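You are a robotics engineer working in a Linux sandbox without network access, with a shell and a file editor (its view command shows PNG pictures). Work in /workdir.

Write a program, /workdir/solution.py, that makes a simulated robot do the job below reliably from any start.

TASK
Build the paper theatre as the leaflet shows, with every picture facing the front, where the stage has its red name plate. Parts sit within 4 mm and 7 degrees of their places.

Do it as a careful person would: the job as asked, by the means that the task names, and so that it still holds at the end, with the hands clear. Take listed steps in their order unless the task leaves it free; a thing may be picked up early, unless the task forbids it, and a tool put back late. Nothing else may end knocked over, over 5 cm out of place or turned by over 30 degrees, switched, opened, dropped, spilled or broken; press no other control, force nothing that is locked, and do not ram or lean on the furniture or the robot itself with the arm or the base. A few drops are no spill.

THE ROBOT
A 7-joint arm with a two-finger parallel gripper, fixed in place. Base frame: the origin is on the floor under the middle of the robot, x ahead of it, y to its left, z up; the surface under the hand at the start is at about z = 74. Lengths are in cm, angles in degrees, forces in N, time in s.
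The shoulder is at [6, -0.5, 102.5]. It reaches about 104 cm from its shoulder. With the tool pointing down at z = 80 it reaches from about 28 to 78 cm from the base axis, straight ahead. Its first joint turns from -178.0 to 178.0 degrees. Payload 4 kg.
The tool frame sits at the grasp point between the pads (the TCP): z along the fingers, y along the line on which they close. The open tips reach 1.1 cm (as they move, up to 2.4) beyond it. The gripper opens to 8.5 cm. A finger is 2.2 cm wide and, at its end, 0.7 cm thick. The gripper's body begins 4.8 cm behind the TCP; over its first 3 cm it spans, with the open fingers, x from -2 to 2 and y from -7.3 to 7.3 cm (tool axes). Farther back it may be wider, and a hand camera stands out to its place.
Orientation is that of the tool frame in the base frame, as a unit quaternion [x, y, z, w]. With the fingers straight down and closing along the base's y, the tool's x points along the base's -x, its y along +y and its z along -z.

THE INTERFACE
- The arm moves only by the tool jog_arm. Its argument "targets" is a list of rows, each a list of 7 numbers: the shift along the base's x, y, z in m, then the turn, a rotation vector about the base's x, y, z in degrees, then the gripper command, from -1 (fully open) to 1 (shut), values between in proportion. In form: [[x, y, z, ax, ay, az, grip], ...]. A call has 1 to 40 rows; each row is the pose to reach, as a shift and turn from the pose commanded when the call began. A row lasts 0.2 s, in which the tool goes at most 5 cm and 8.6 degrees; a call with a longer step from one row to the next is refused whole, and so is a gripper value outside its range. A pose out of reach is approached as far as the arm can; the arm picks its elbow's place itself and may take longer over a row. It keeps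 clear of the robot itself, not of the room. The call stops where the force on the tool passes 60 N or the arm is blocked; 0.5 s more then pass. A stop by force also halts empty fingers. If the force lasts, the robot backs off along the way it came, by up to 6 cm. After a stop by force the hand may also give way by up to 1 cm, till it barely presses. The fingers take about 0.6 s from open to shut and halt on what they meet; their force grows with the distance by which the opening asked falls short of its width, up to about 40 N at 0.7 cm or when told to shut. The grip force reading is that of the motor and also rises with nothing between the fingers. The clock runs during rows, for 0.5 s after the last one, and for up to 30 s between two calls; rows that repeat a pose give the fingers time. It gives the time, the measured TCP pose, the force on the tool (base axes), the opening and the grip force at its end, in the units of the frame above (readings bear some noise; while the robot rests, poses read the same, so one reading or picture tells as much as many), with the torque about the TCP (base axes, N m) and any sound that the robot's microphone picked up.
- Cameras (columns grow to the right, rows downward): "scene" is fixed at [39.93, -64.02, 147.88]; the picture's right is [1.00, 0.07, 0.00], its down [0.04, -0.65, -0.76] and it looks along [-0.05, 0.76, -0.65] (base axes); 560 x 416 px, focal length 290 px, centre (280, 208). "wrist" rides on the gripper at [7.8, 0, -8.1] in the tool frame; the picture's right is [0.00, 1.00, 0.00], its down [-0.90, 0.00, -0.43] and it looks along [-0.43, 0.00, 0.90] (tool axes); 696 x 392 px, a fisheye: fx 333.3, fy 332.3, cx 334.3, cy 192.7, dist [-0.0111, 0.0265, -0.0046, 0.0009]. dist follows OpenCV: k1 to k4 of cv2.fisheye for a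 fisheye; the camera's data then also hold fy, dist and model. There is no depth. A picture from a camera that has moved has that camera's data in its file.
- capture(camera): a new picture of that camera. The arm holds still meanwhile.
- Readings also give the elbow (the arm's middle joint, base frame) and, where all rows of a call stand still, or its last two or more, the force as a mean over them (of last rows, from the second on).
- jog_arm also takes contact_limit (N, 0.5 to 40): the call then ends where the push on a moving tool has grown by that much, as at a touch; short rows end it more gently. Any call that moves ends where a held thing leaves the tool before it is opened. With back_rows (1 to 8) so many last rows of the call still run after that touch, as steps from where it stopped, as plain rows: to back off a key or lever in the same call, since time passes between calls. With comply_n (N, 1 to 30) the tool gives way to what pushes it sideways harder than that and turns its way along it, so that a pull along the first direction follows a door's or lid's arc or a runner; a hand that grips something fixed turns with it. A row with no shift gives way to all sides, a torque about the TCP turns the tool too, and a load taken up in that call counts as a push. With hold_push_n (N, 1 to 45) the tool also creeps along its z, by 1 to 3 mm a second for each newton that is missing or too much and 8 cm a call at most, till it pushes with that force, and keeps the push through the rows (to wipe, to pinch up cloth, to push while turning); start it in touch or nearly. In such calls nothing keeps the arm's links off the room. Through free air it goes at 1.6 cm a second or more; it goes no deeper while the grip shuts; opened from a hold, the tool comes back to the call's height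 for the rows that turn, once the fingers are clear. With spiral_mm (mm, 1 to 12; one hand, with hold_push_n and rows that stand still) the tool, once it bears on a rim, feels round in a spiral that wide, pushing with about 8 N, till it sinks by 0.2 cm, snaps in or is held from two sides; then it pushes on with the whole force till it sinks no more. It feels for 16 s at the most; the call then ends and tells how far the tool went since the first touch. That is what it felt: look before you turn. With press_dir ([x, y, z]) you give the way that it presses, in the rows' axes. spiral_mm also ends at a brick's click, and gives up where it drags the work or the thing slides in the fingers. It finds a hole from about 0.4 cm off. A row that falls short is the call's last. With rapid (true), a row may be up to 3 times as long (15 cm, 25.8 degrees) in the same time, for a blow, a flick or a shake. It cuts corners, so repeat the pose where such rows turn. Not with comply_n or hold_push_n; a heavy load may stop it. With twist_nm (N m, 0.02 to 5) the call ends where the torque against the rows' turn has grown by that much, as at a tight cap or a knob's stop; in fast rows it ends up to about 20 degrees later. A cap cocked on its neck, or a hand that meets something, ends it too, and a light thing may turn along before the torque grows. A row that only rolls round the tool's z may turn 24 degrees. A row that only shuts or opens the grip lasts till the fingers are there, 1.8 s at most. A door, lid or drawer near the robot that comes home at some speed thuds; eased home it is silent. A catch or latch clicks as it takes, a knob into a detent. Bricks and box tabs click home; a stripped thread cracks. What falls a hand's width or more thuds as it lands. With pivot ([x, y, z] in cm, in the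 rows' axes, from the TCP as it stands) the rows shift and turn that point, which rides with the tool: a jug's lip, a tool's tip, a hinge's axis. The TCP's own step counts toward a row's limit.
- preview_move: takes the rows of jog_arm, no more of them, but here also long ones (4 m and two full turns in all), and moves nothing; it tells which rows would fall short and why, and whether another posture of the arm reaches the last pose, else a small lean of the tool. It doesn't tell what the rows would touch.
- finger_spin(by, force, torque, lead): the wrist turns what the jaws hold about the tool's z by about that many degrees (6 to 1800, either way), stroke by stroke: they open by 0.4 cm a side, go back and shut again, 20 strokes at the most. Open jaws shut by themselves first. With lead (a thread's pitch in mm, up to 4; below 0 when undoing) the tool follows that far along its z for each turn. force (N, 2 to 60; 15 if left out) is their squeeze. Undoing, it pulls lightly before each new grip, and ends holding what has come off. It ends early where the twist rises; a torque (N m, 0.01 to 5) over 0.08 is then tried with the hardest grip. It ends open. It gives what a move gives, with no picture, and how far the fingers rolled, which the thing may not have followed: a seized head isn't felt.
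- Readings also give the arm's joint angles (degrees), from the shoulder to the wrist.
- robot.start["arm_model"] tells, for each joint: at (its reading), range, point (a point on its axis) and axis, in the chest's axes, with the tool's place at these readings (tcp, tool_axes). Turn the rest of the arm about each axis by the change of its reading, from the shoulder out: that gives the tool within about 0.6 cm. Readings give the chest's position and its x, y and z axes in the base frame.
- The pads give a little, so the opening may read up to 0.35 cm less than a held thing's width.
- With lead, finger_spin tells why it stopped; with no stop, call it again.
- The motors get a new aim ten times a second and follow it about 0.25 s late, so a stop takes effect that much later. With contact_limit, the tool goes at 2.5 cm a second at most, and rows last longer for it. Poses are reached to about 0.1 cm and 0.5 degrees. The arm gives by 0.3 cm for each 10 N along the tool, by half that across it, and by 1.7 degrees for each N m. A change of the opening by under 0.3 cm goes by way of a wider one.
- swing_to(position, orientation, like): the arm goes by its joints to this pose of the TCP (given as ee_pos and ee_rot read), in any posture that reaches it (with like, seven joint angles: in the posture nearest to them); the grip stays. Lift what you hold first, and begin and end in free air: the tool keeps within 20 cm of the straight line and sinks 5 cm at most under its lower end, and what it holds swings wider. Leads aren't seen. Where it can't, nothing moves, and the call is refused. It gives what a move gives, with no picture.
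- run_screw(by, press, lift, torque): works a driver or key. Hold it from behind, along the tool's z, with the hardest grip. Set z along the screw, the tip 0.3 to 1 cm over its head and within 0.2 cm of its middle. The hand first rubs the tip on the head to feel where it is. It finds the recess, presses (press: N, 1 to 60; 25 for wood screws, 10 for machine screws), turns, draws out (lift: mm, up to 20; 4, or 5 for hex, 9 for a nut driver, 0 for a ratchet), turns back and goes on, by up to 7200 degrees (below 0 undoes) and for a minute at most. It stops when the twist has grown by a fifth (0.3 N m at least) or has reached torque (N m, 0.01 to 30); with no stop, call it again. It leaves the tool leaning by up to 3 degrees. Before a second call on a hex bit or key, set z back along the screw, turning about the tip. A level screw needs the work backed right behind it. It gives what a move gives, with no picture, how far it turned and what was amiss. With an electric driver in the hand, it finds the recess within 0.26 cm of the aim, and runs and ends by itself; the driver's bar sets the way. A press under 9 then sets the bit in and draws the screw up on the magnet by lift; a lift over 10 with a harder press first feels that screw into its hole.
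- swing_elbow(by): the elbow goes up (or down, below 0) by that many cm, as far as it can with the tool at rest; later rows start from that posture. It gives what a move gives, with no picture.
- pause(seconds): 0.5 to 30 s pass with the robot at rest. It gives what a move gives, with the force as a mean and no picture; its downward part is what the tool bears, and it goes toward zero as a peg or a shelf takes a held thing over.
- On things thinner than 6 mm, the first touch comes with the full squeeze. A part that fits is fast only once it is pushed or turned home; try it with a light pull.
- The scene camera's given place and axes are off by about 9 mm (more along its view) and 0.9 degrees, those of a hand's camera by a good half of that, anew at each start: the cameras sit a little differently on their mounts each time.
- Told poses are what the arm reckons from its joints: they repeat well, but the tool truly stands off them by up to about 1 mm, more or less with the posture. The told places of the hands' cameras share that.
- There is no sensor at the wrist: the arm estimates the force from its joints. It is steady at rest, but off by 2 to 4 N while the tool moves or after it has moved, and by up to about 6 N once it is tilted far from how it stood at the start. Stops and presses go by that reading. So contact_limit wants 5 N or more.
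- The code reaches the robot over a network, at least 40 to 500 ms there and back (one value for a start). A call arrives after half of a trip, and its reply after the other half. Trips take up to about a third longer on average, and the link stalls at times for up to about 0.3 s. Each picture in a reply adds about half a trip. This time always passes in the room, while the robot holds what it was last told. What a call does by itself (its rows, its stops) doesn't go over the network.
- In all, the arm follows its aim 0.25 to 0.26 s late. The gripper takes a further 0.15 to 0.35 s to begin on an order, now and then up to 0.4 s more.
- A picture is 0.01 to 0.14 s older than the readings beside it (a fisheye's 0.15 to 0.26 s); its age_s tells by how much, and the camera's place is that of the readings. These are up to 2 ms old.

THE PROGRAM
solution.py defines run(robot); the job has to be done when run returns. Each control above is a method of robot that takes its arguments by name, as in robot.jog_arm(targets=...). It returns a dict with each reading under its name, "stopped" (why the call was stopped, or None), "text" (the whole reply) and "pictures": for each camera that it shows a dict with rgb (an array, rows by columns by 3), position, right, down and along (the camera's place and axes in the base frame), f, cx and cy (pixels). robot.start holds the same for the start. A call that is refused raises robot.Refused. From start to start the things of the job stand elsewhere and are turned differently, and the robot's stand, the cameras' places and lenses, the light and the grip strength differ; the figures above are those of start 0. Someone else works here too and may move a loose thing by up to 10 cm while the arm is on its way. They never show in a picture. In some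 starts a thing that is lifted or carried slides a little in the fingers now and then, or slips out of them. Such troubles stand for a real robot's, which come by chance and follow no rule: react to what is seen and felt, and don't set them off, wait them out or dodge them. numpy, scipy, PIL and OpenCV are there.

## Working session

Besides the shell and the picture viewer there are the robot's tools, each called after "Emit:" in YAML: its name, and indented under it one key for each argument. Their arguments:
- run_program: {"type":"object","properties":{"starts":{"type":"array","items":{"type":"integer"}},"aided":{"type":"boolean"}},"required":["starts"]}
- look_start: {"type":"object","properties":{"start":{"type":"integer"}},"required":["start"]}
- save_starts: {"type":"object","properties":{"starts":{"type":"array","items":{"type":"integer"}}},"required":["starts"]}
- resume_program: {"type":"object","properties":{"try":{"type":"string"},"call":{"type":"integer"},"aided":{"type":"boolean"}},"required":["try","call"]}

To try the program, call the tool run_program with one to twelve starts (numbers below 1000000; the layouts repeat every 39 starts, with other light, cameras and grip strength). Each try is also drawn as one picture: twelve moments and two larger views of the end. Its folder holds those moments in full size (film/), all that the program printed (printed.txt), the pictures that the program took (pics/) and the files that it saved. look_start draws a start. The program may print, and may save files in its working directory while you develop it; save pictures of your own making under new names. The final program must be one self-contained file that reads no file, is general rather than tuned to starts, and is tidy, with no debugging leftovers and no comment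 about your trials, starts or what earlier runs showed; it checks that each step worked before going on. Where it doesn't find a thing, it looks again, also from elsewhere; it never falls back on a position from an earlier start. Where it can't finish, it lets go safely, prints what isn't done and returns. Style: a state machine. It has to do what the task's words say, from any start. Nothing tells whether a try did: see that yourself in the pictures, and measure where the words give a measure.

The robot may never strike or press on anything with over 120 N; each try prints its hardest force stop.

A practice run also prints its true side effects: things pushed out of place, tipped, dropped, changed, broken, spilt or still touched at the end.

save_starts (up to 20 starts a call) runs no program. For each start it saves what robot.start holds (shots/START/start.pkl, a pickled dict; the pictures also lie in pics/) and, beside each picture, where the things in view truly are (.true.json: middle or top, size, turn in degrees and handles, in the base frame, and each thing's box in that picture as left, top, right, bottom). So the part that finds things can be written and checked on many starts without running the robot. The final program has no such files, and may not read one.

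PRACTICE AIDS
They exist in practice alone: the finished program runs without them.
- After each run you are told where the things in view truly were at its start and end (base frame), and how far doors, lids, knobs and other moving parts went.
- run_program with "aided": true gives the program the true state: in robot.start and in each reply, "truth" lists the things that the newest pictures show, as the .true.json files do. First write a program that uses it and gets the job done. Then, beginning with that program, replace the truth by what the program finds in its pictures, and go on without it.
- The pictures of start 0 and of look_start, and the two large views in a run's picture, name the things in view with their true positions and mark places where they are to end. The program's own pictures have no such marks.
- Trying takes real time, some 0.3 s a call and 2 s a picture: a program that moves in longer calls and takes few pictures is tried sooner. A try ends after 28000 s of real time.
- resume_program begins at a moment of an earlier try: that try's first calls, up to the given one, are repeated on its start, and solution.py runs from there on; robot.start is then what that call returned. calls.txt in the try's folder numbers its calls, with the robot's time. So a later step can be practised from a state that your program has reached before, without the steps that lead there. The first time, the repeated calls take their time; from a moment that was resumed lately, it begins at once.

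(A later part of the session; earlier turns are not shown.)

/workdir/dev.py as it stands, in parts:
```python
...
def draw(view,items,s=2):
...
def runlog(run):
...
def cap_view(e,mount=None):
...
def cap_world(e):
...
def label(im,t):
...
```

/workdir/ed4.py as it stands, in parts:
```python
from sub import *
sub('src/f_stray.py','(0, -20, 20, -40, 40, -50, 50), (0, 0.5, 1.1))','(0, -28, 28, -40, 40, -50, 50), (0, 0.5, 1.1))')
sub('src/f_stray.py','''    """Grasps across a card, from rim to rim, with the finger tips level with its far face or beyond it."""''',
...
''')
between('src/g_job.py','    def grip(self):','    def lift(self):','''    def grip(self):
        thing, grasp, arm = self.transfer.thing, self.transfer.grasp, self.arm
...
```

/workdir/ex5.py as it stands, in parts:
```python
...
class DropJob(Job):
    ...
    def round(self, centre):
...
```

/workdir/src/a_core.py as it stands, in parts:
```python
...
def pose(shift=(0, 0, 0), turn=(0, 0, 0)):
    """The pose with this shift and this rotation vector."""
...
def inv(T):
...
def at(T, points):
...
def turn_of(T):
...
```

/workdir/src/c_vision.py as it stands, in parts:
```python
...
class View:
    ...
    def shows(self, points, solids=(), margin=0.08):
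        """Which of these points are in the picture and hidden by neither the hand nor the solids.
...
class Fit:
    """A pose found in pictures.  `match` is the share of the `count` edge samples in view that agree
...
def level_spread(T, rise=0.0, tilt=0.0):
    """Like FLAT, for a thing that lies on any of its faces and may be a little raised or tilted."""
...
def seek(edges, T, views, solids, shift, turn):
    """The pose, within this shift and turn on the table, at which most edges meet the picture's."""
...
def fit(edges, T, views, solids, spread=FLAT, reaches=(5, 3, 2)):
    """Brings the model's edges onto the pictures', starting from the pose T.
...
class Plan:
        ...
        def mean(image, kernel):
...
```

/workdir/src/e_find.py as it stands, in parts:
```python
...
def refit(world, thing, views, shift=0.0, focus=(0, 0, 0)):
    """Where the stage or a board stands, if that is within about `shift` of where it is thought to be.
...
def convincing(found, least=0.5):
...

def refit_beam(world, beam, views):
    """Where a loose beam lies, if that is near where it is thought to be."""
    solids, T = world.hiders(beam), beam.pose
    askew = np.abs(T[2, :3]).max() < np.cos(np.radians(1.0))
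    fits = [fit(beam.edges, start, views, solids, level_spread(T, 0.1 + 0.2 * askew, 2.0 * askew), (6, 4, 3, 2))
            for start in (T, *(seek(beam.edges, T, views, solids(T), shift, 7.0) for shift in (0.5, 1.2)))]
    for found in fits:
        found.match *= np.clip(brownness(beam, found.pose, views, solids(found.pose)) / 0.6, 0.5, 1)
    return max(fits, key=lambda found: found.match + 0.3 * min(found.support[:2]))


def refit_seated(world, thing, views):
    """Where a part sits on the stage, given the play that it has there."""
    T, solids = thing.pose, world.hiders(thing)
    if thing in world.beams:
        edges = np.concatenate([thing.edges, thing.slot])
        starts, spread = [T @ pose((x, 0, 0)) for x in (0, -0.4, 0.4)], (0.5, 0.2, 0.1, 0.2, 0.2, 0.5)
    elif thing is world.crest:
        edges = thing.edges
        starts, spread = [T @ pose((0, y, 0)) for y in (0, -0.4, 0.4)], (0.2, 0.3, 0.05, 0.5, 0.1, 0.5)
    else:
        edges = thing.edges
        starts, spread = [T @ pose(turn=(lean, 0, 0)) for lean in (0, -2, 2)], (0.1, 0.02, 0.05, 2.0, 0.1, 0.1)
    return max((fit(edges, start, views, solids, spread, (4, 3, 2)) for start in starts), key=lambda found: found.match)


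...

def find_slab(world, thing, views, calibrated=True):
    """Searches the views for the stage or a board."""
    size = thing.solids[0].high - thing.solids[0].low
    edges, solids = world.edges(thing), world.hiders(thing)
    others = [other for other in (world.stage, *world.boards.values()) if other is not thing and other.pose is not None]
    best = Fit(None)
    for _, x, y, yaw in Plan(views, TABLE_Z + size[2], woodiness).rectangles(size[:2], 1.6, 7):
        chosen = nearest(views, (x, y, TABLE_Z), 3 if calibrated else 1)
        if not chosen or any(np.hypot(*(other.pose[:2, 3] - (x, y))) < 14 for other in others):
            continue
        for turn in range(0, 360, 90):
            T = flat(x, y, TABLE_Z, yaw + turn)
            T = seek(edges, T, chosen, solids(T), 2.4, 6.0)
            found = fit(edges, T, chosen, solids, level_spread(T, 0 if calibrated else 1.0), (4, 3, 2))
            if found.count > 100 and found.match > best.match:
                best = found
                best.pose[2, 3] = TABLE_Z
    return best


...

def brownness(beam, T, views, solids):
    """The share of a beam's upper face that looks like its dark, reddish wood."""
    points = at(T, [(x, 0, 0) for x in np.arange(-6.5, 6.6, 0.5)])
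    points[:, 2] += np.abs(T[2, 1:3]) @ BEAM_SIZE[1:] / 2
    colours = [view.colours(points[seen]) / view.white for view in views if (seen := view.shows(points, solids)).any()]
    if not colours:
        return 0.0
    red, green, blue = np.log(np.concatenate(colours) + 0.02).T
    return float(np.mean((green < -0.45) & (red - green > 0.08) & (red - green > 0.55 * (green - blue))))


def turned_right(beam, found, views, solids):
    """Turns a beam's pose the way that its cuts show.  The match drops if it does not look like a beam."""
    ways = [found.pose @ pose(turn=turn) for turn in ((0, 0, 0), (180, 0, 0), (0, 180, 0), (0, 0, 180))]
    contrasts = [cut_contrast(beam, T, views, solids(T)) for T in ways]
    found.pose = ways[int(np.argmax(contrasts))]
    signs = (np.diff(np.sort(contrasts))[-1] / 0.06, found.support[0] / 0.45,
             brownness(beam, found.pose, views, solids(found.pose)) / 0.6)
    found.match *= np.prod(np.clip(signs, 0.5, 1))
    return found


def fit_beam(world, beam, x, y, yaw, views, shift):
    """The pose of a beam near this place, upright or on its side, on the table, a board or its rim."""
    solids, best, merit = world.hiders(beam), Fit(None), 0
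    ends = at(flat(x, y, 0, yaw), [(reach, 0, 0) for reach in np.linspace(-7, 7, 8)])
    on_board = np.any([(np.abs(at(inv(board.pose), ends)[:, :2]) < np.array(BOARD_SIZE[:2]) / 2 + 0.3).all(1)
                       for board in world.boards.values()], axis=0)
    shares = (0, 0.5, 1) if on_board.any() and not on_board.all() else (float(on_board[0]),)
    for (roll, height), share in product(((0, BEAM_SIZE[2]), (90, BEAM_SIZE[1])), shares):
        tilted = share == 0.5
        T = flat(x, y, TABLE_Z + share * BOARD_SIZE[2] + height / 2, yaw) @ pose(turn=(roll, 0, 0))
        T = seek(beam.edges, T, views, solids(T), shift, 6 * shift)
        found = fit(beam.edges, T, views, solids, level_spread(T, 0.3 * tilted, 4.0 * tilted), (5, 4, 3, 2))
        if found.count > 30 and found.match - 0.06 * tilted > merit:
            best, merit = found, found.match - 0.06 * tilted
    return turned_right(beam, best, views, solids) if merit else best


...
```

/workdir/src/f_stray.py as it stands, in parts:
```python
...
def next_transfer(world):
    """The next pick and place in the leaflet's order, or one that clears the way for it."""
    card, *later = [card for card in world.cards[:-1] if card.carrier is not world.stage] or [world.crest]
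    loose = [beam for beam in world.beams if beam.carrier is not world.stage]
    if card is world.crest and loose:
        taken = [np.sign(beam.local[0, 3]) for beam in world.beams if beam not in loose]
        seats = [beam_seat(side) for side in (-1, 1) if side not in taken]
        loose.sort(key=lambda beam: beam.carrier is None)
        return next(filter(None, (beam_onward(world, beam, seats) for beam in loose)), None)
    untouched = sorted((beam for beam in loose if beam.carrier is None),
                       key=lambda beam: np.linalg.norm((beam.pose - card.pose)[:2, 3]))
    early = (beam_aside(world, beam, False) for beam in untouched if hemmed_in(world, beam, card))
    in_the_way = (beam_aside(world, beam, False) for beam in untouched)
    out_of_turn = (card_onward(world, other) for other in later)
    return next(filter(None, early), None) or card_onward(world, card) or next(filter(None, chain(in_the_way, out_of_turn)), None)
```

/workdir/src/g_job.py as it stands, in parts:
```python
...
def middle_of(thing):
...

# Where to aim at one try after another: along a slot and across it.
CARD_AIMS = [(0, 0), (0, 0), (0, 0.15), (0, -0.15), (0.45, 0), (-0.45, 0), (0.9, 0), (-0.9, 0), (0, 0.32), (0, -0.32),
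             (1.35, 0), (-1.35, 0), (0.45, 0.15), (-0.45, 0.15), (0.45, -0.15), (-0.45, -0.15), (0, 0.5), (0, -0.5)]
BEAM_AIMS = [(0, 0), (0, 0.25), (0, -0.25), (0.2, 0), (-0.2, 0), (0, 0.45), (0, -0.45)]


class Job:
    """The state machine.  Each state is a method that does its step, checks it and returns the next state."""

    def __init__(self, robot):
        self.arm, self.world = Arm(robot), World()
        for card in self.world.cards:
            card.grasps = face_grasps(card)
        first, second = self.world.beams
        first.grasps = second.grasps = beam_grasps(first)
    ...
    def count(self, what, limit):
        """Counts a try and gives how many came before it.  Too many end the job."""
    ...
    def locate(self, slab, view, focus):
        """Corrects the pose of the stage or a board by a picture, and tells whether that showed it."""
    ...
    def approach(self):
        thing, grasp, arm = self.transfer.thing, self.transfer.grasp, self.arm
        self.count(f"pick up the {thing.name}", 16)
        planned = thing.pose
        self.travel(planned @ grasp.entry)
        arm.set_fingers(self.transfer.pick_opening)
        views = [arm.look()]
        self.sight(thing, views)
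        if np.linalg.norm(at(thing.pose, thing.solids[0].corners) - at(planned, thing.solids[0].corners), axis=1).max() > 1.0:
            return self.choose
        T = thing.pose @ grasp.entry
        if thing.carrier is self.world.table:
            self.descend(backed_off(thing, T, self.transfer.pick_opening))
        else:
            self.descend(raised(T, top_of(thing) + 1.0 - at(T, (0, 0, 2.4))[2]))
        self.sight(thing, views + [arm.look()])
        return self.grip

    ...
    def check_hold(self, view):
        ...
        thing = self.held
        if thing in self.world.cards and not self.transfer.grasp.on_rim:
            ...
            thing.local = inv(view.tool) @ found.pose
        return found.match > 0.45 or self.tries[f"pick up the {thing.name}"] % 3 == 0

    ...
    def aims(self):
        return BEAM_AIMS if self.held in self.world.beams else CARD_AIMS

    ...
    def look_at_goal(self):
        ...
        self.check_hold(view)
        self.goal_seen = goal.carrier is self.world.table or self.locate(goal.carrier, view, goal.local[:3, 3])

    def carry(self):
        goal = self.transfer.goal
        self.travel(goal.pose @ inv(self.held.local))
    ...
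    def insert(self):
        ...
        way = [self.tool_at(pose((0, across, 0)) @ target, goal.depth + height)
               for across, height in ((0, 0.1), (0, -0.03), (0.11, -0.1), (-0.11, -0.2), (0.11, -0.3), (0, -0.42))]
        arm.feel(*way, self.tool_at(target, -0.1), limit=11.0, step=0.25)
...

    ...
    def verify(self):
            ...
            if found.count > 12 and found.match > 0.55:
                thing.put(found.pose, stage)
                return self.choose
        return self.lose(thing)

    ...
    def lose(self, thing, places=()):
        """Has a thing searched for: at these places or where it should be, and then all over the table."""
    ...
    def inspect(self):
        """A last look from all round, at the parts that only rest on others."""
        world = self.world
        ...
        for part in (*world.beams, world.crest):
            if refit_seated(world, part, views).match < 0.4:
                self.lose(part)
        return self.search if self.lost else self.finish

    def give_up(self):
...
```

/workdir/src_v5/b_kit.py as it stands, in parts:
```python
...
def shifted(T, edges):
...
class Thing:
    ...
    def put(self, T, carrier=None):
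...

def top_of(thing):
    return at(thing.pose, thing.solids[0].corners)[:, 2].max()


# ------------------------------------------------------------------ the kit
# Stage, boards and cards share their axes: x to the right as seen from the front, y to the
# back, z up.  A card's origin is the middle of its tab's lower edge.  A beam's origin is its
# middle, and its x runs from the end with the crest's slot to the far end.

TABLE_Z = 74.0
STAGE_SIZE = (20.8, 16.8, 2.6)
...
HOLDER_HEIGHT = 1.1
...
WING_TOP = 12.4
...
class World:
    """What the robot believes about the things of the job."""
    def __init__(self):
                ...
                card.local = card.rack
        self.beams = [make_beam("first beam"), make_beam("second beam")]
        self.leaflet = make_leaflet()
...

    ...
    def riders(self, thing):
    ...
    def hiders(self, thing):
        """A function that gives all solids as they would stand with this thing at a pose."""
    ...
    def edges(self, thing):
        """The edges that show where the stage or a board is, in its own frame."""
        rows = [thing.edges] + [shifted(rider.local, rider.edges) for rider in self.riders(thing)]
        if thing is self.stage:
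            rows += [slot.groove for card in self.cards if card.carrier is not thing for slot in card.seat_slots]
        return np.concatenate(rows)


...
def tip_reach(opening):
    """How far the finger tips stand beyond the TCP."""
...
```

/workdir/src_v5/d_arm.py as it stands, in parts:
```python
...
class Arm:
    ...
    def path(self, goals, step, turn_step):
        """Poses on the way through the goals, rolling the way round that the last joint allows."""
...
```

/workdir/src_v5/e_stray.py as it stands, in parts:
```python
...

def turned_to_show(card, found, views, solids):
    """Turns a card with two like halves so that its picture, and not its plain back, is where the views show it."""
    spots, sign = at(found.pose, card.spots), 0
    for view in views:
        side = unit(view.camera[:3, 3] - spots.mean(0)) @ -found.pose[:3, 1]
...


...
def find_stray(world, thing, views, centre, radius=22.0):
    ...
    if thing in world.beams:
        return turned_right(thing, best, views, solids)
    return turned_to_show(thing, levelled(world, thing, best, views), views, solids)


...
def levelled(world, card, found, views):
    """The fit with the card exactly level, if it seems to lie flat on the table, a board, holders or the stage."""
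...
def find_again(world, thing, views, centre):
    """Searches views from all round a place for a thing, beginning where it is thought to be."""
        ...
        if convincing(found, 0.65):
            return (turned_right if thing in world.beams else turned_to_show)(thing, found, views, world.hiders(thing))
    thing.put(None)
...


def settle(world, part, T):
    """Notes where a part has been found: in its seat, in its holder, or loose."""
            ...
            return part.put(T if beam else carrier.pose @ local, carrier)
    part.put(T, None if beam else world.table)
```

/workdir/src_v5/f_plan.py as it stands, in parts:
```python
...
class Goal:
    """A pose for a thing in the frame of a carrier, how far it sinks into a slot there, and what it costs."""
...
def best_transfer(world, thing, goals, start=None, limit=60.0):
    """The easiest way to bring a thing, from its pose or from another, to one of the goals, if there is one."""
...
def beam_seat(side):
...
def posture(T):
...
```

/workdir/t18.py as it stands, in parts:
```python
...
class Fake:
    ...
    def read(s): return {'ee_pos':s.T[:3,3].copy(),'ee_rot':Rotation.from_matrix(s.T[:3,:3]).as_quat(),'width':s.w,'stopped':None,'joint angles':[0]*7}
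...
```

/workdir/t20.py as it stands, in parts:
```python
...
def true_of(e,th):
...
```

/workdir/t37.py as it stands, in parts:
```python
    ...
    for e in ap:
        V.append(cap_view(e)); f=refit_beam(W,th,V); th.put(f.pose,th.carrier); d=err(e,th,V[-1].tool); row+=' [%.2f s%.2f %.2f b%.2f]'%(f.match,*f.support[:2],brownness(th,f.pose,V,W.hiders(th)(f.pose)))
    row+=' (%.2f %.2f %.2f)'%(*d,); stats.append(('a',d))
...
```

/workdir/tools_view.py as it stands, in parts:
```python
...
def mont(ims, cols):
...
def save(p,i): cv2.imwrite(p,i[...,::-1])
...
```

View /workdir/v/a.png

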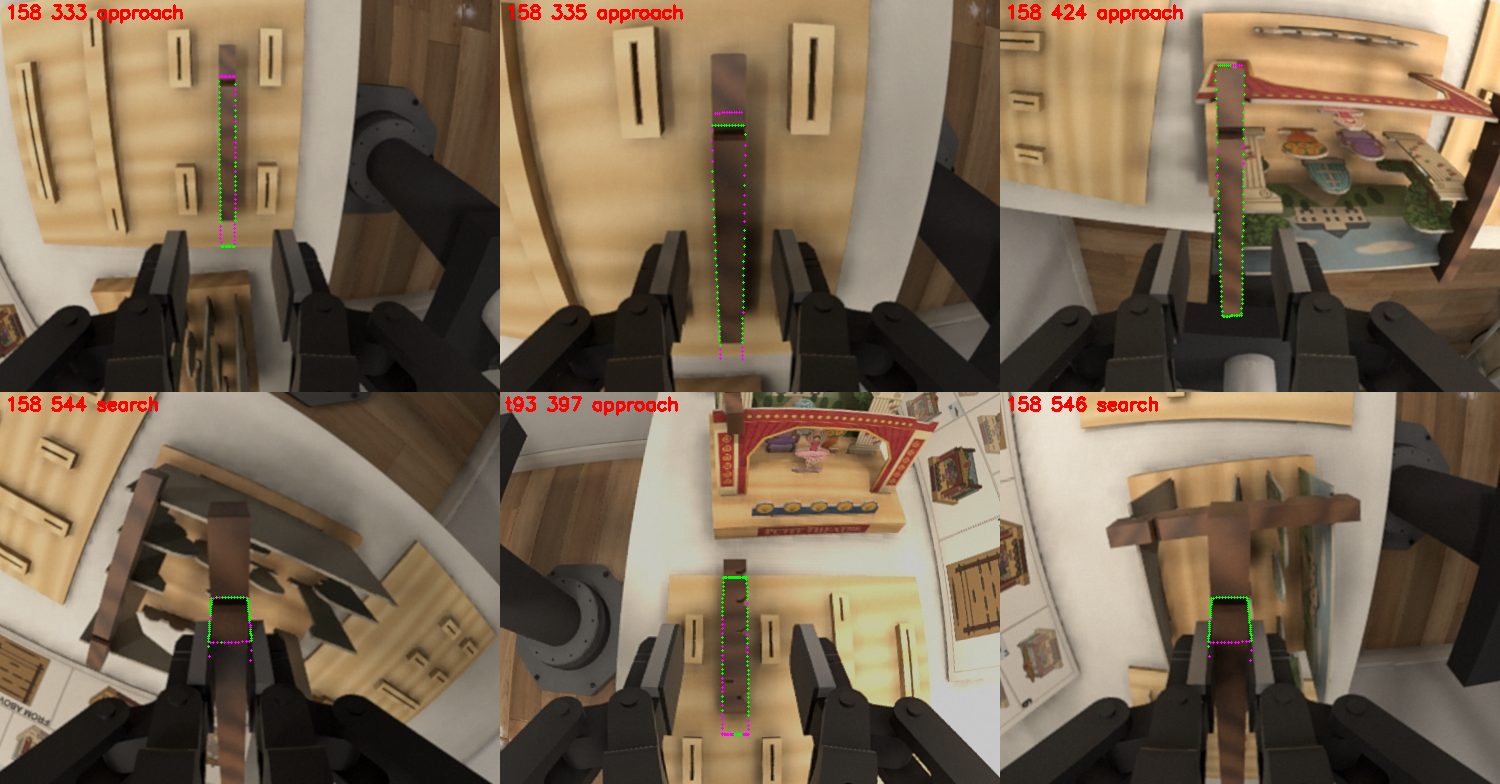

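```bash
cd /workdir; export OMP_NUM_THREADS=1 OPENBLAS_NUM_THREADS=1; python3 - <<'E'
p='/workdir/src/e_find.py'; s=open(p).read()
old=s[s.index("def refit_beam("):s.index("def refit_seated(")]
new='''def refit_beam(world, beam, views):
    """Where a loose beam lies, if that is near where it is thought to be.  Its slot can pass for its end,
    so places farther along it are tried as well."""
    solids, T = world.hiders(beam), beam.pose
    askew = np.abs(T[2, :3]).max() < np.cos(np.radians(1.0))
    guesses = [(T, 0.5)] + [(T @ pose((x, 0, 0)), 1.2) for x in ((0,) if posture(T) == "on end" else (0, -2.4, 2.4))]
    fits = [fit(beam.edges, start, views, solids, level_spread(T, 0.1 + 0.2 * askew, 2.0 * askew), (6, 4, 3, 2))
            for start in (T, *(seek(beam.edges, guess, views, solids(guess), shift, 7.0) for guess, shift in guesses))]
    merits = []
    for found in fits:
        brown = brownness(world, beam, found.pose, views)
        merits.append(found.match + 0.3 * min(found.support[:2]) + brown)
        found.match *= np.clip(brown / 0.6, 0.5, 1)
    return fits[np.argmax(merits)]


'''
s=s.replace(old,new)
old=s[s.index("def brownness("):s.index("def turned_right(")]
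new='''def brownness(world, beam, T, views):
    """The share of a beam's length that looks like its dark, reddish wood."""
    points, others = at(T, [(x, 0, 0) for x in np.arange(-6.5, 6.6, 0.5)]), world.solids(but=[beam])
    colours = [view.colours(points[seen]) / view.white for view in views if (seen := view.shows(points, others)).any()]
    if not colours:
        return 0.0
    red, green, blue = np.log(np.concatenate(colours) + 0.02).T
    return float(np.mean((green < -0.45) & (red - green > 0.08) & (red - green > 0.55 * (green - blue))))


'''
s=s.replace(old,new)
s=s.replace('''def turned_right(beam, found, views, solids):
    """Turns a beam's pose the way that its cuts show.  The match drops if it does not look like a beam."""
''','''def turned_right(world, beam, found, views):
    """Turns a beam's pose the way that its cuts show.  The match drops if it does not look like a beam."""
    solids = world.hiders(beam)
''')
s=s.replace("brownness(beam, found.pose, views, solids(found.pose)) / 0.6)\n    found.match *= np.prod","brownness(world, beam, found.pose, views) / 0.6)\n    found.match *= np.prod")
s=s.replace("turned_right(beam, best, views, solids) if merit","turned_right(world, beam, best, views) if merit")
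open(p,'w').write(s)
p='/workdir/src/e_stray.py'; s=open(p).read()
s=s.replace("def turned_to_show(card, found, views, solids):","def turned_to_show(world, card, found, views):")
s=s.replace("    spots, sign = at(found.pose, card.spots), 0\n","    spots, solids, sign = at(found.pose, card.spots), world.hiders(card), 0\n")
s=s.replace("turned_right(thing, best, views, solids)","turned_right(world, thing, best, views)")
s=s.replace("turned_to_show(thing, levelled(world, thing, best, views), views, solids)","turned_to_show(world, thing, levelled(world, thing, best, views), views)")
s=s.replace("(turned_right if thing in world.beams else turned_to_show)(thing, found, views, world.hiders(thing))","(turned_right if thing in world.beams else turned_to_show)(world, thing, found, views)")
open(p,'w').write(s)
E
sed -i "s/brownness(th,f.pose,V,W.hiders(th)(f.pose))/brownness(W,th,f.pose,V)/" t37.py
timeout 300 python3 t37.py '028_start158,016_start93,016_start80' 1
cat > t39.py <<'E'
# margins of the slab fits at the looks of a run
from t20 import *
for d in sorted(glob.glob('/workdir/runs/'+sys.argv[1])):
    run=os.path.basename(d); L,C=runlog(run); R={}
    for e in C[::int(sys.argv[2])]:
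        if e['tag'] not in('approach','carry','align','verify','lift'): continue
        W=cap_world(e); th=W.by[e['thing']]
        sl=W.by[e['tr']['carrier']] if e['tag'] in('carry','align') else W.stage if e['tag']=='verify' else getattr(th,'board',None)
        if sl not in W.slabs or (e['tag'] in('approach','lift') and W.by[e['thing']].carrier is W.table): continue
        f=refit(W,sl,[cap_view(e)]); R.setdefault(e['tag'],[]).append((round(f.match,2),round(min(f.support[:2]),2),f.count,e['n'],e['thing'][:5]))
    print(run)
    for k,v in R.items(): print('  ',k,'med %.2f'%np.median([x[0] for x in v]),' '.join('%.2f/%.2f/%d@%d%s'%x for x in sorted(v,key=lambda x:min(x[0],x[1]/.7))[:4]))
E
timeout 280 python3 t39.py '028_start15[89]' 1
```

```text
158 296 fal [.91 s.89 .89 b1.00] [.82 s.93 .89 b1.00] (.03 .04 -.05) l.96/.0(.0 -.1)
158 314 on  [.89 s.72 .93 b1.00] [.88 s.81 .91 b1.00] (.06 -.06 -.04) l.49/.2(.0 -.0)
158 333 upr [.77 s.96 .70 b1.00] [.79 s.96 .73 b1.00] (.06 -.01 -.01) l.76/.1(-.0 -.0)
158 370 upr [.85 s.56 .89 b1.00] [.83 s.55 .84 b.93] (.04 .04 .02) l.77/.1(.0 .0)
158 424 upr [.82 s.69 .82 b1.00] [.82 s.75 .80 b1.00] (-.31 .04 .10) l.59/.2(-.4 .1)
158 450 upr [.81 s.65 .82 b1.00] [.82 s.66 .83 b1.00] (-.29 .03 .16) l.59/.2(-.4 .2)
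158 476 upr [.83 s.74 .82 b1.00] [.82 s.73 .81 b1.00] (-.37 -.04 .21) l.57/.2(-.3 .1)
158 502 upr [.83 s.65 .85 b1.00] [.83 s.61 .86 b1.00] (-.09 .00 .14) l.60/.3(-.2 .1)
158 532 upr [.83 s.63 .85 b1.00] [.83 s.72 .82 b1.00] (-.25 -.01 .20) l.61/.3(-.3 .2)
t93 146 fal [.87 s.99 .99 b1.00] [.87 s.98 .98 b1.00] (-.02 .02 .03) l.89/.0(-.0 .0)
t93 321 upr [.98 s.98 .98 b1.00] [.91 s.86 .89 b1.00] (.08 -.04 -.04) l.73/.1(.0 -.1)
t93 373 fal [.87 s.98 .99 b1.00] [.84 s.81 .91 b1.00] (-.00 -.04 .03) l.15/.6(-3.0 .0)
t93 397 fal [.72 s.88 .98 b1.00] [.73 s.68 .95 b1.00] (-.00 -.02 -.02) l.44/.2(.1 .0)
t80 287 upr [.82 s.54 .88 b1.00] [.77 s.29 .87 b.83] (-.01 .01 -.01) l.73/.1(-.1 -.1)
t80 311 fal [.92 s.84 .86 b1.00] [.80 s.85 .82 b1.00] (.02 .00 -.10) l.94/.1(.0 -.0)
t80 370 on  [.84 s.66 .87 b1.00] [.83 s.57 .88 b1.00] (.03 .04 -.02) l.86/.2(-.0 -.0)
t80 391 upr [.83 s.96 .80 b1.00] [.81 s.64 .82 b1.00] (-.00 .05 -.01) l.74/.1(.1 .0)
a median [-0.003  0.003 -0.005] p90 [0.297 0.048 0.172]
h median [-0.023 -0.002  0.022] p90 [0.361 0.088 0.149]
028_start158
   approach med 0.71 0.62/0.51/417@205right 0.67/0.51/511@163backd 0.69/0.54/576@161backd 0.69/0.62/387@229left 
   lift med 0.76 0.67/0.58/361@211right 0.71/0.68/383@233left  0.72/0.57/445@167backd 0.73/0.68/400@256right
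   carry med 0.83 0.55/0.43/640@510secon 0.55/0.41/645@540secon 0.66/0.63/467@341first 0.74/0.67/427@281arch
   align med 0.78 0.52/0.31/583@387secon 0.49/0.45/626@396secon 0.51/0.40/531@389secon 0.51/0.41/532@391secon
   verify med 0.87 0.43/0.24/576@404secon 0.51/0.34/691@406secon 0.71/0.73/488@367first 0.79/0.79/406@246left 
028_start159
   approach med 0.75 0.63/0.45/490@150backd 0.68/0.58/446@192right 0.68/0.59/365@238right 0.68/0.63/382@240right
   lift med 0.78 0.69/0.55/412@154backd 0.70/0.53/291@132dance 0.71/0.60/357@198right 0.75/0.70/372@221left 
   carry med 0.89 0.68/0.62/581@445secon 0.73/0.74/577@329secon 0.74/0.67/359@469crest 0.76/0.69/493@292first
   align med 0.77 0.50/0.44/453@359secon 0.50/0.39/446@361secon 0.51/0.43/477@366secon 0.53/0.45/463@364secon
   verify med 0.85 0.70/0.71/482@318first 0.75/0.73/571@457secon 0.76/0.78/403@481crest 0.81/0.65/328@258right
```

```bash
cd /workdir; export OMP_NUM_THREADS=1 OPENBLAS_NUM_THREADS=1; cat > t40.py <<'E'
# stage fit variants late in the build: margin and error
from t20 import *
full=World.edges
for top in (99,5.0,3.6):
  World.edges=lambda w,t:(lambda E:E[E[:,0,2]<top] if t is w.stage else E)(full(w,t))
  R=[]
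  for d in sorted(glob.glob('/workdir/runs/028_*')):
    run=os.path.basename(d); L,C=runlog(run)
    for e in [e for e in C if e['tag'] in('carry','align','verify') and e['tr']['final'] and e['thing'].split()[-1] in sys.argv[1]][::int(sys.argv[2])]:
        W=cap_world(e); st=[t for t in e['truth'] if t['name']=='theatre stage']
        if not st: continue
        f=refit(W,W.stage,[cap_view(e)],0,e['tr']['goal'][:3,3]); d=f.pose[:2,:2].T@(st[0]['centre'][:2]-f.pose[:2,3])
        R.append((f.match,min(f.support[:2]),f.count,*abs(d),e['n'],int(run[-3:])))
  R=np.array(R); print(top,len(R),'match p2 p10 p50',np.percentile(R[:,0],(2,10,50)),'sup',np.percentile(R[:,1],(2,10,50)),'count',np.percentile(R[:,2],(2,50)),'err p50/95',np.percentile(R[:,3:5],(50,95),axis=0).ravel(),'fail',[(int(r[6]),int(r[5])) for r in R if r[0]<.5 or r[1]<.35][:8],flush=True)
E
timeout 570 python3 t40.py 'beam crest' 2
```

```text
99 109 match p2 p10 p50 [0.505 0.533 0.65 ] sup [0.351 0.434 0.572] count [356.64 481.  ] err p50/95 [0.046 0.03  0.096 0.109] fail [(157, 410), (157, 445), (158, 406), (161, 572)]
5.0 109 match p2 p10 p50 [0.664 0.69  0.751] sup [0.595 0.643 0.72 ] count [115.6 185. ] err p50/95 [0.038 0.017 0.134 0.072] fail []
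3.6 109 match p2 p10 p50 [0.685 0.728 0.795] sup [0.614 0.65  0.758] count [ 64.64 125.  ] err p50/95 [0.037 0.018 0.124 0.078] fail [(162, 512)]
```

```bash
cd /workdir; export OMP_NUM_THREADS=1 OPENBLAS_NUM_THREADS=1; python3 - <<'E'
p='/workdir/src/b_kit.py'; s=open(p).read()
s=s.replace('''        """The edges that show where the stage or a board is, in its own frame."""
        rows = [thing.edges] + [shifted(rider.local, rider.edges) for rider in self.riders(thing)]
        if thing is self.stage:
            rows += [slot.groove for card in self.cards if card.carrier is not thing for slot in card.seat_slots]
        return np.concatenate(rows)
''','''        """The edges that show where the stage or a board is, in its own frame.  The stage's cards may lean."""
        rows = np.concatenate([thing.edges] + [shifted(rider.local, rider.edges) for rider in self.riders(thing)])
        if thing is not self.stage:
            return rows
        grooves = [slot.groove for card in self.cards if card.carrier is not thing for slot in card.seat_slots]
        return np.concatenate([rows[rows[:, 0, 2] < STAGE_SIZE[2] + 2.0], *grooves])
''')
open(p,'w').write(s)
E
cat > t41.py <<'E'
# seated beams as seen while the crest is carried / at verify
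from t20 import *
ims=[]
for d in sorted(glob.glob('/workdir/runs/028_*')):
    run=os.path.basename(d); L,C=runlog(run)
    for e in [e for e in C if e['tag'] in('carry','align') and e['thing']=='crest' or e['tag']=='verify' and e['thing'] in('second beam','crest')][::int(sys.argv[1])]:
        W=cap_world(e); v=cap_view(e); f=refit(W,W.stage,[v],0,(0,-3,15)); W.stage.put(f.pose); row=''
        for b in W.beams:
            if b.carrier is not W.stage: continue
            old=b.pose; f=refit_seated(W,b,[v]); b.put(f.pose,W.stage); t,c=true_of(e,b)
            if t: row+='  was %5.2f now %5.2f %5.2f m%.2f s%.2f n%d'%((old[:3,:3].T@(t['centre']-old[:3,3]))[0],*(f.pose[:3,:3].T@(t['centre']-c))[:2],f.match,f.support[0],f.count)
        print(run[-3:],e['n'],e['tag'][:5],row)
        if e['tag']=='align' and len(ims)<30: ims.append(label(draw(v,[(b.edges,b.pose,W.hiders(b)(b.pose)) for b in W.beams],1),run[-3:]))
save('v/a.png',mont(ims[::len(ims)//4][:4],2))
E
timeout 570 python3 t41.py 3
```

```text
157 451 verif   was -0.04 now -0.03  0.04 m0.95 s0.98 n129  was -0.02 now -0.01 -0.01 m0.83 s0.99 n102
157 466 align   was -0.03 now -0.03 -0.17 m0.00 s0.00 n0  was -0.04 now -0.05 -0.04 m0.93 s0.99 n90
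158 404 verif   was -0.47 now -0.04  0.01 m0.85 s0.74 n120  was -0.64 now -0.22  0.00 m0.24 s0.11 n111
159 457 verif   was -0.06 now -0.06 -0.04 m0.90 s0.85 n129  was -0.02 now -0.01 -0.08 m0.76 s0.77 n108
159 473 align   was -0.09 now -0.07 -0.03 m0.86 s0.86 n140  was -0.03 now -0.03 -0.04 m0.00 s0.00 n0
160 366 verif   was  0.06 now  0.08 -0.06 m0.89 s0.88 n136  was  0.01 now -0.37 -0.00 m0.85 s0.93 n107
160 381 align   was -0.01 now -0.02  0.04 m0.90 s0.97 n144  was -0.06 now -0.06  0.06 m0.00 s0.00 n0
161 499 verif   was  0.46 now  0.00  0.06 m0.82 s0.77 n128  was  0.53 now -0.01 -0.01 m0.78 s0.79 n114
161 515 align   was  0.48 now  0.01  0.02 m0.81 s0.60 n101  was  0.02 now  0.02 -0.08 m0.00 s0.00 n0
161 525 align   was  0.43 now -0.04 -0.01 m0.81 s0.63 n101  was -0.02 now -0.02 -0.07 m0.00 s0.00 n0
161 532 align   was  0.45 now -0.02 -0.02 m0.90 s0.95 n92  was -0.02 now -0.02  0.04 m0.00 s0.00 n0
161 539 align   was  0.47 now  0.02 -0.00 m0.83 s0.63 n101  was  0.01 now  0.01  0.05 m0.00 s0.00 n0
161 546 align   was  0.17 now -0.03 -0.00 m0.84 s0.95 n93  was -0.28 now -0.06 -0.01 m0.99 s0.99 n12
161 553 align   was  0.04 now -0.01  0.07 m0.89 s0.95 n93  was -0.51 now -0.51 -0.07 m0.00 s0.00 n0
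161 563 align   was -0.01 now -0.06  0.34 m0.34 s0.84 n93  was -0.46 now -0.11  0.19 m0.99 s0.99 n12
161 570 align   was -0.20 now -0.12  0.19 m0.30 s0.22 n107  was -0.66 now -0.66  0.31 m0.00 s0.00 n0
161 578 align   was -0.37 now -0.01  0.08 m0.82 s0.63 n100  was -0.82 now -0.35  0.14 m0.28 s0.25 n23
161 585 align   was -0.50 now -0.00  0.07 m0.80 s0.58 n101  was -0.94 now -0.31  0.11 m0.30 s0.29 n16
161 592 align   was -0.59 now -0.07  0.05 m0.88 s0.94 n93  was -0.94 now -1.02  0.06 m0.14 s0.16 n12
161 602 align   was -0.57 now -0.04  0.05 m0.87 s0.97 n103  was -0.90 now -0.90  0.06 m0.00 s0.00 n0
161 609 align   was -0.05 now -0.01  0.02 m0.80 s0.96 n106  was -0.49 now -0.82  0.06 m0.16 s0.05 n9
161 619 verif   was  0.03 now -0.06  0.03 m0.82 s0.64 n100  was -0.44 now  0.08  0.03 m0.99 s1.00 n55
162 543 verif   was -0.03 now  0.00 -0.04 m0.90 s0.94 n129  was  0.01 now  0.06 -0.06 m0.76 s0.98 n102
162 558 align   was -0.04 now -0.04 -0.14 m0.00 s0.00 n0  was -0.02 now  0.01 -0.01 m0.94 s0.98 n96
162 568 align   was -0.01 now -0.01 -0.13 m0.00 s0.00 n0  was -0.01 now  0.05 -0.01 m0.94 s0.98 n107
```

View /workdir/v/a.png

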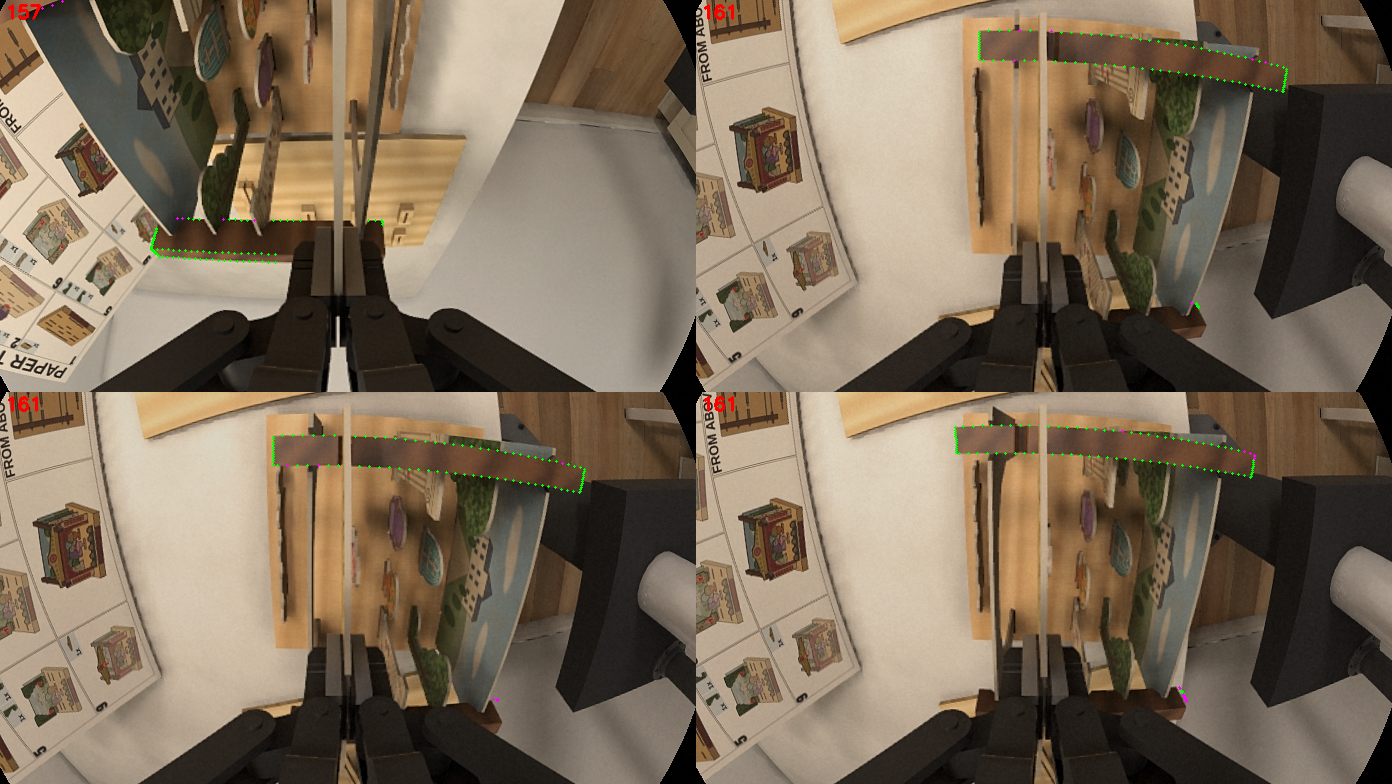

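```bash
cd /workdir; export OMP_NUM_THREADS=1 OPENBLAS_NUM_THREADS=1; python3 - <<'E'
def edit(p,*pairs):
    s=open(p).read()
    for a,b in pairs:
        assert s.count(a)==1,(p,a,s.count(a))
        s=s.replace(a,b)
    open(p,'w').write(s)
open('/workdir/ed.py','w').write('''def edit(p,*pairs):
    p='/workdir/src/'+p; s=open(p).read()
    for a,b in pairs:
        if isinstance(a,tuple): a=s[s.index(a[0]):s.index(a[1],s.index(a[0]))]
        assert s.count(a)==1,(p,a,s.count(a))
        s=s.replace(a,b)
    open(p,'w').write(s)
''')
E
cat > v/e.py <<'E'
import sys; sys.path.insert(0,'/workdir')
from ed import edit
edit('b_kit.py',('''def top_of(thing):
    return at(thing.pose, thing.solids[0].corners)[:, 2].max()
''','''def top_of(thing):
    return at(thing.pose, thing.solids[0].corners)[:, 2].max()


def displacement(thing, T, other):
    """How far the thing's corners move, at the most, from one pose to the other."""
    return np.linalg.norm(at(T, thing.solids[0].corners) - at(other, thing.solids[0].corners), axis=1).max()
'''))
edit('e_find.py',(('def refit_seated(','def find_slab('),'''def first_good(fits, good):
    """The first of these fits that is good, or else the best; a later one has to be clearly better."""
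    best = Fit(None)
    for found in fits:
        if found.match > best.match + 0.04:
            best = found
        if best.match > good:
            break
    return best


def refit_seated(world, thing, views):
    """Where a part sits on the stage, given the play that it has there."""
    T, edges = thing.pose, thing.edges
    if thing in world.beams:
        edges = np.concatenate([edges, thing.slot])
        starts, spread = [T @ pose((x, 0, 0)) for x in (0, -0.4, 0.4, -0.8, 0.8)], (0.5, 0.2, 0.1, 0.2, 0.2, 0.5)
    elif thing is world.crest:
        starts, spread = [T @ pose((0, y, 0)) for y in (0, -0.4, 0.4)], (0.2, 0.3, 0.05, 0.5, 0.1, 0.5)
    else:
        starts, spread = [T @ pose(turn=(lean, 0, 0)) for lean in (0, -2, 2)], (0.1, 0.02, 0.05, 2.0, 0.1, 0.1)
    return first_good((fit(edges, start, views, world.hiders(thing), spread, (4, 3, 2)) for start in starts), 0.8)


def follow_beams(world, view):
    """Corrects where the seated beams are.  They sway together on the cards, so a hidden one follows the other."""
    seated = [beam for beam in world.beams if beam.carrier is world.stage]
    fits = {beam: refit_seated(world, beam, [view]) for beam in seated}
    seen = {beam: found.pose for beam, found in fits.items() if convincing(found, 0.6)}
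    if seen:
        sway = np.mean([(inv(beam.pose) @ T)[0, 3] for beam, T in seen.items()])
        for beam in seated:
            beam.put(seen.get(beam, beam.pose @ pose((sway, 0, 0))), world.stage)


def refit_held(world, thing, view):
    """Where a held beam, or a card held by its rims, is: it may have shifted and turned between the pads.
    A beam's distance is seen too poorly for small changes to be believed."""
    beam, pads = thing in world.beams, pose((0, 0, tip_reach(view.opening)))
    if beam:
        edges, across = np.concatenate([thing.edges, thing.slot]), np.abs(thing.local[1, :3]) > 0.7
        spread, reaches = np.concatenate([np.where(across, 0.03, 0.6), np.where(across, 4.0, 0.1)]), (6, 4, 3, 2)
    else:
        edges, spread, reaches = thing.outline, (0.4, 0.15, 0.4, 4.0, 4.0, 4.0), (12, 8, 5, 3, 2)
    starts = [view.tool @ pads @ pose(turn=(0, swing, 0)) @ inv(pads) @ thing.local @ pose(turn=(0, turn, 0))
              for swing in (0, -12, 12) for turn in ((0,) if beam else (0, -6, 6))]
    best = first_good((fit(edges, start, [view], world.hiders(thing), spread, reaches) for start in starts), 0.45 if beam else 0.75)
    best.match = min(best.match, best.support[0] + 0.2)
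    if beam and best.match and displacement(thing, best.pose, starts[0]) < 0.45:
        best.pose = starts[0]
    return best


'''))
edit('e_stray.py',(('def settle(','    part.put(T, None if beam'),'''def at_home(world, part, T, home):
    """Whether a part at the pose T sits right at its place.  A beam may still sway along its length."""
    offset, corners = inv(home) @ T, part.solids[0].corners
    moves = at(offset, corners) - corners
    play = (0.75, 0.35) if part in world.beams else (0.35, 0.3)
    return (np.abs(moves.mean(0)[:2]) < play).all() and np.abs(moves[:, 2]).max() < 0.35 and np.linalg.norm(turn_of(offset)) < 6


def settle(world, part, T):
    """Notes where a part has been found: in its seat, in its holder, or loose."""
    beam = part in world.beams
    homes = ([(world.stage, beam_seat(side)) for side in (-1, 1)] if beam else
             [(world.stage, part.seat), (part.board, part.rack)])
    for carrier, local in homes:
        if at_home(world, part, T, carrier.pose @ local):
            return part.put(T if beam else carrier.pose @ local, carrier)
'''))
edit('g_job.py',
(('# Where to aim at one try','class Job:'),'''# Where to aim at one try after another: along a slot and across it.
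CARD_AIMS = [(0, 0), (0, 0), (0, 0.15), (0, -0.15), (0.45, 0), (-0.45, 0), (0.9, 0), (-0.9, 0), (0, 0.32), (0, -0.32),
             (1.35, 0), (-1.35, 0), (0.45, 0.15), (-0.45, 0.15), (0.45, -0.15), (-0.45, -0.15), (0, 0.5), (0, -0.5)]
CREST_AIMS = [(0, 0), (0, 0), (0, 0.12), (0, -0.12), (0.3, 0), (-0.3, 0), (0, 0), (0, 0.25), (0, -0.25)]
BEAM_AIMS = [(0, 0), (0, 0), (0, 0.3), (0, -0.3), (0.2, 0), (-0.2, 0), (0, 0.6), (0, -0.6)]

# The way into a slot's mouth: across it, and over its rim.  A beam has to gather cards that lean.
CARD_WIGGLE = [(0, 0.1), (0, -0.03), (0.11, -0.1), (-0.11, -0.2), (0.11, -0.3), (0, -0.42)]
BEAM_WIGGLE = [(0, 0.1), (0, -0.03), (0.45, -0.1), (-0.45, -0.2), (0.2, -0.3), (0, -0.42)]


'''),
("if np.linalg.norm(at(thing.pose, thing.solids[0].corners) - at(planned, thing.solids[0].corners), axis=1).max() > 1.0:","if displacement(thing, thing.pose, planned) > 1.0:"),
("return found.match > 0.45 or self.tries","return found.match > 0.36 or self.tries"),
("        return BEAM_AIMS if self.held in self.world.beams else CARD_AIMS","        return BEAM_AIMS if self.held in self.world.beams else CREST_AIMS if self.held is self.world.crest else CARD_AIMS"),
("""self.locate(goal.carrier, view, goal.local[:3, 3])
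""","""self.locate(goal.carrier, view, goal.local[:3, 3])
        if goal.final:
            follow_beams(self.world, view)
"""),
("for across, height in ((0, 0.1), (0, -0.03), (0.11, -0.1), (-0.11, -0.2), (0.11, -0.3), (0, -0.42))]","for across, height in (BEAM_WIGGLE if thing in self.world.beams else CARD_WIGGLE)]"),
("""                thing.put(found.pose, stage)
""","""                thing.put(found.pose, stage)
                follow_beams(world, view)
"""),
("""            if refit_seated(world, part, views).match < 0.4:
                self.lose(part)
        return self.search if self.lost else self.finish
""","""            found = find_again(world, part, views, middle_of(part))
            if found.match < 0.5:
                self.lose(part, [middle_of(world.stage)])
            else:
                settle(world, part, found.pose)
        return self.finish if all(part.carrier is world.stage for part in world.parts) and not self.lost else self.choose
"""),
('''"""A last look from all round, at the parts that only rest on others."""''','''"""A last look from all round, at the parts that only rest on others.  One that is off is set anew."""'''))
edit('f_stray.py',("""    if card is world.crest and loose:
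""","""    if card is world.crest and loose and card.pose[2, 3] > TABLE_Z + WING_TOP:
        return best_transfer(world, card, [Goal(card.board, card.rack, HOLDER_HEIGHT)])
    if card is world.crest and loose:
"""))
E
python3 v/e.py; cat > t42.py <<'E'
# the final inspection on logged views
from t20 import *
for d in sorted(glob.glob('/workdir/runs/'+sys.argv[1])):
    run=os.path.basename(d); L,C=runlog(run); E=[e for e in C if e['tag']=='inspect'][-6:]
    if not E: continue
    W=cap_world(E[0]); V=[cap_view(e) for e in E]; W.stage.put(refit(W,W.stage,V,1.0).pose); row=''
    for p in (*W.beams,W.crest):
        home=W.stage.pose@(p.seat if p is W.crest else beam_seat(np.sign(p.local[0,3]))); t0=time.process_time()
        f=find_again(W,p,V,middle_of(p)); settle(W,p,f.pose); c=p.solids[0].corners; mv=at(inv(home)@f.pose,c)-c
        t,cc=true_of(E[2],p)
        row+='\n   %s m%.2f off%s dz%.2f turn%.1f err%s %s %.0fs'%(p.name[:5],f.match,mv.mean(0).round(2),abs(mv[:,2]).max(),np.linalg.norm(turn_of(inv(home)@f.pose)),t and (t['centre']-at(f.pose,c.mean(0))).round(2),getattr(p.carrier,'name',None),time.process_time()-t0)
    print(run,row)
E
timeout 500 python3 t42.py '028_*'
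```

```text
028_start157 
   first m0.87 off[0.02 0.03 0.04] dz0.04 turn0.1 err[ 0.06 -0.02 -0.02] stage 1s
   secon m0.85 off[0.01 0.09 0.05] dz0.05 turn0.0 err[-0.04 -0.07 -0.03] stage 1s
   crest m0.86 off[-0.15  0.02 -0.01] dz0.02 turn0.2 err[ 0.01 -0.07 -0.02] stage 0s
028_start159 
   first m0.84 off[ 0.    0.   -0.02] dz0.02 turn0.1 err[ 0.12 -0.02  0.05] stage 1s
   secon m0.79 off[-0.01 -0.03  0.02] dz0.02 turn0.0 err[0.03 0.06 0.01] stage 1s
   crest m0.71 off[-0.01 -0.01 -0.1 ] dz0.12 turn0.1 err[0.13 0.04 0.08] stage 0s
028_start160 
   first m0.87 off[ 0.01  0.07 -0.  ] dz0.01 turn0.4 err[0.08 0.02 0.  ] stage 1s
   secon m0.75 off[-0.    0.04  0.04] dz0.05 turn0.3 err[ 0.01  0.01 -0.04] stage 1s
   crest m0.80 off[-0.02  0.02 -0.04] dz0.07 turn0.3 err[ 0.02  0.07 -0.01] stage 0s
028_start161 
   first m0.81 off[ 0.04 -0.    0.01] dz0.01 turn0.1 err[ 0.05 -0.05 -0.01] stage 2s
   secon m0.81 off[-0.04 -0.02  0.04] dz0.05 turn0.1 err[-0.03  0.05 -0.05] stage 1s
   crest m0.84 off[-0.02  0.24  0.46] dz0.99 turn3.5 err[-0.02  0.   -0.02] table 31s
028_start162 
   first m0.80 off[ 0.03 -0.02  0.03] dz0.03 turn0.3 err[ 0.02 -0.07 -0.01] stage 1s
   secon m0.79 off[-0.02 -0.02  0.01] dz0.01 turn0.2 err[ 0.   -0.    0.01] stage 1s
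   crest m0.81 off[-0.03  0.01 -0.02] dz0.03 turn0.3 err[-0.02 -0.07 -0.01] stage 0s
```

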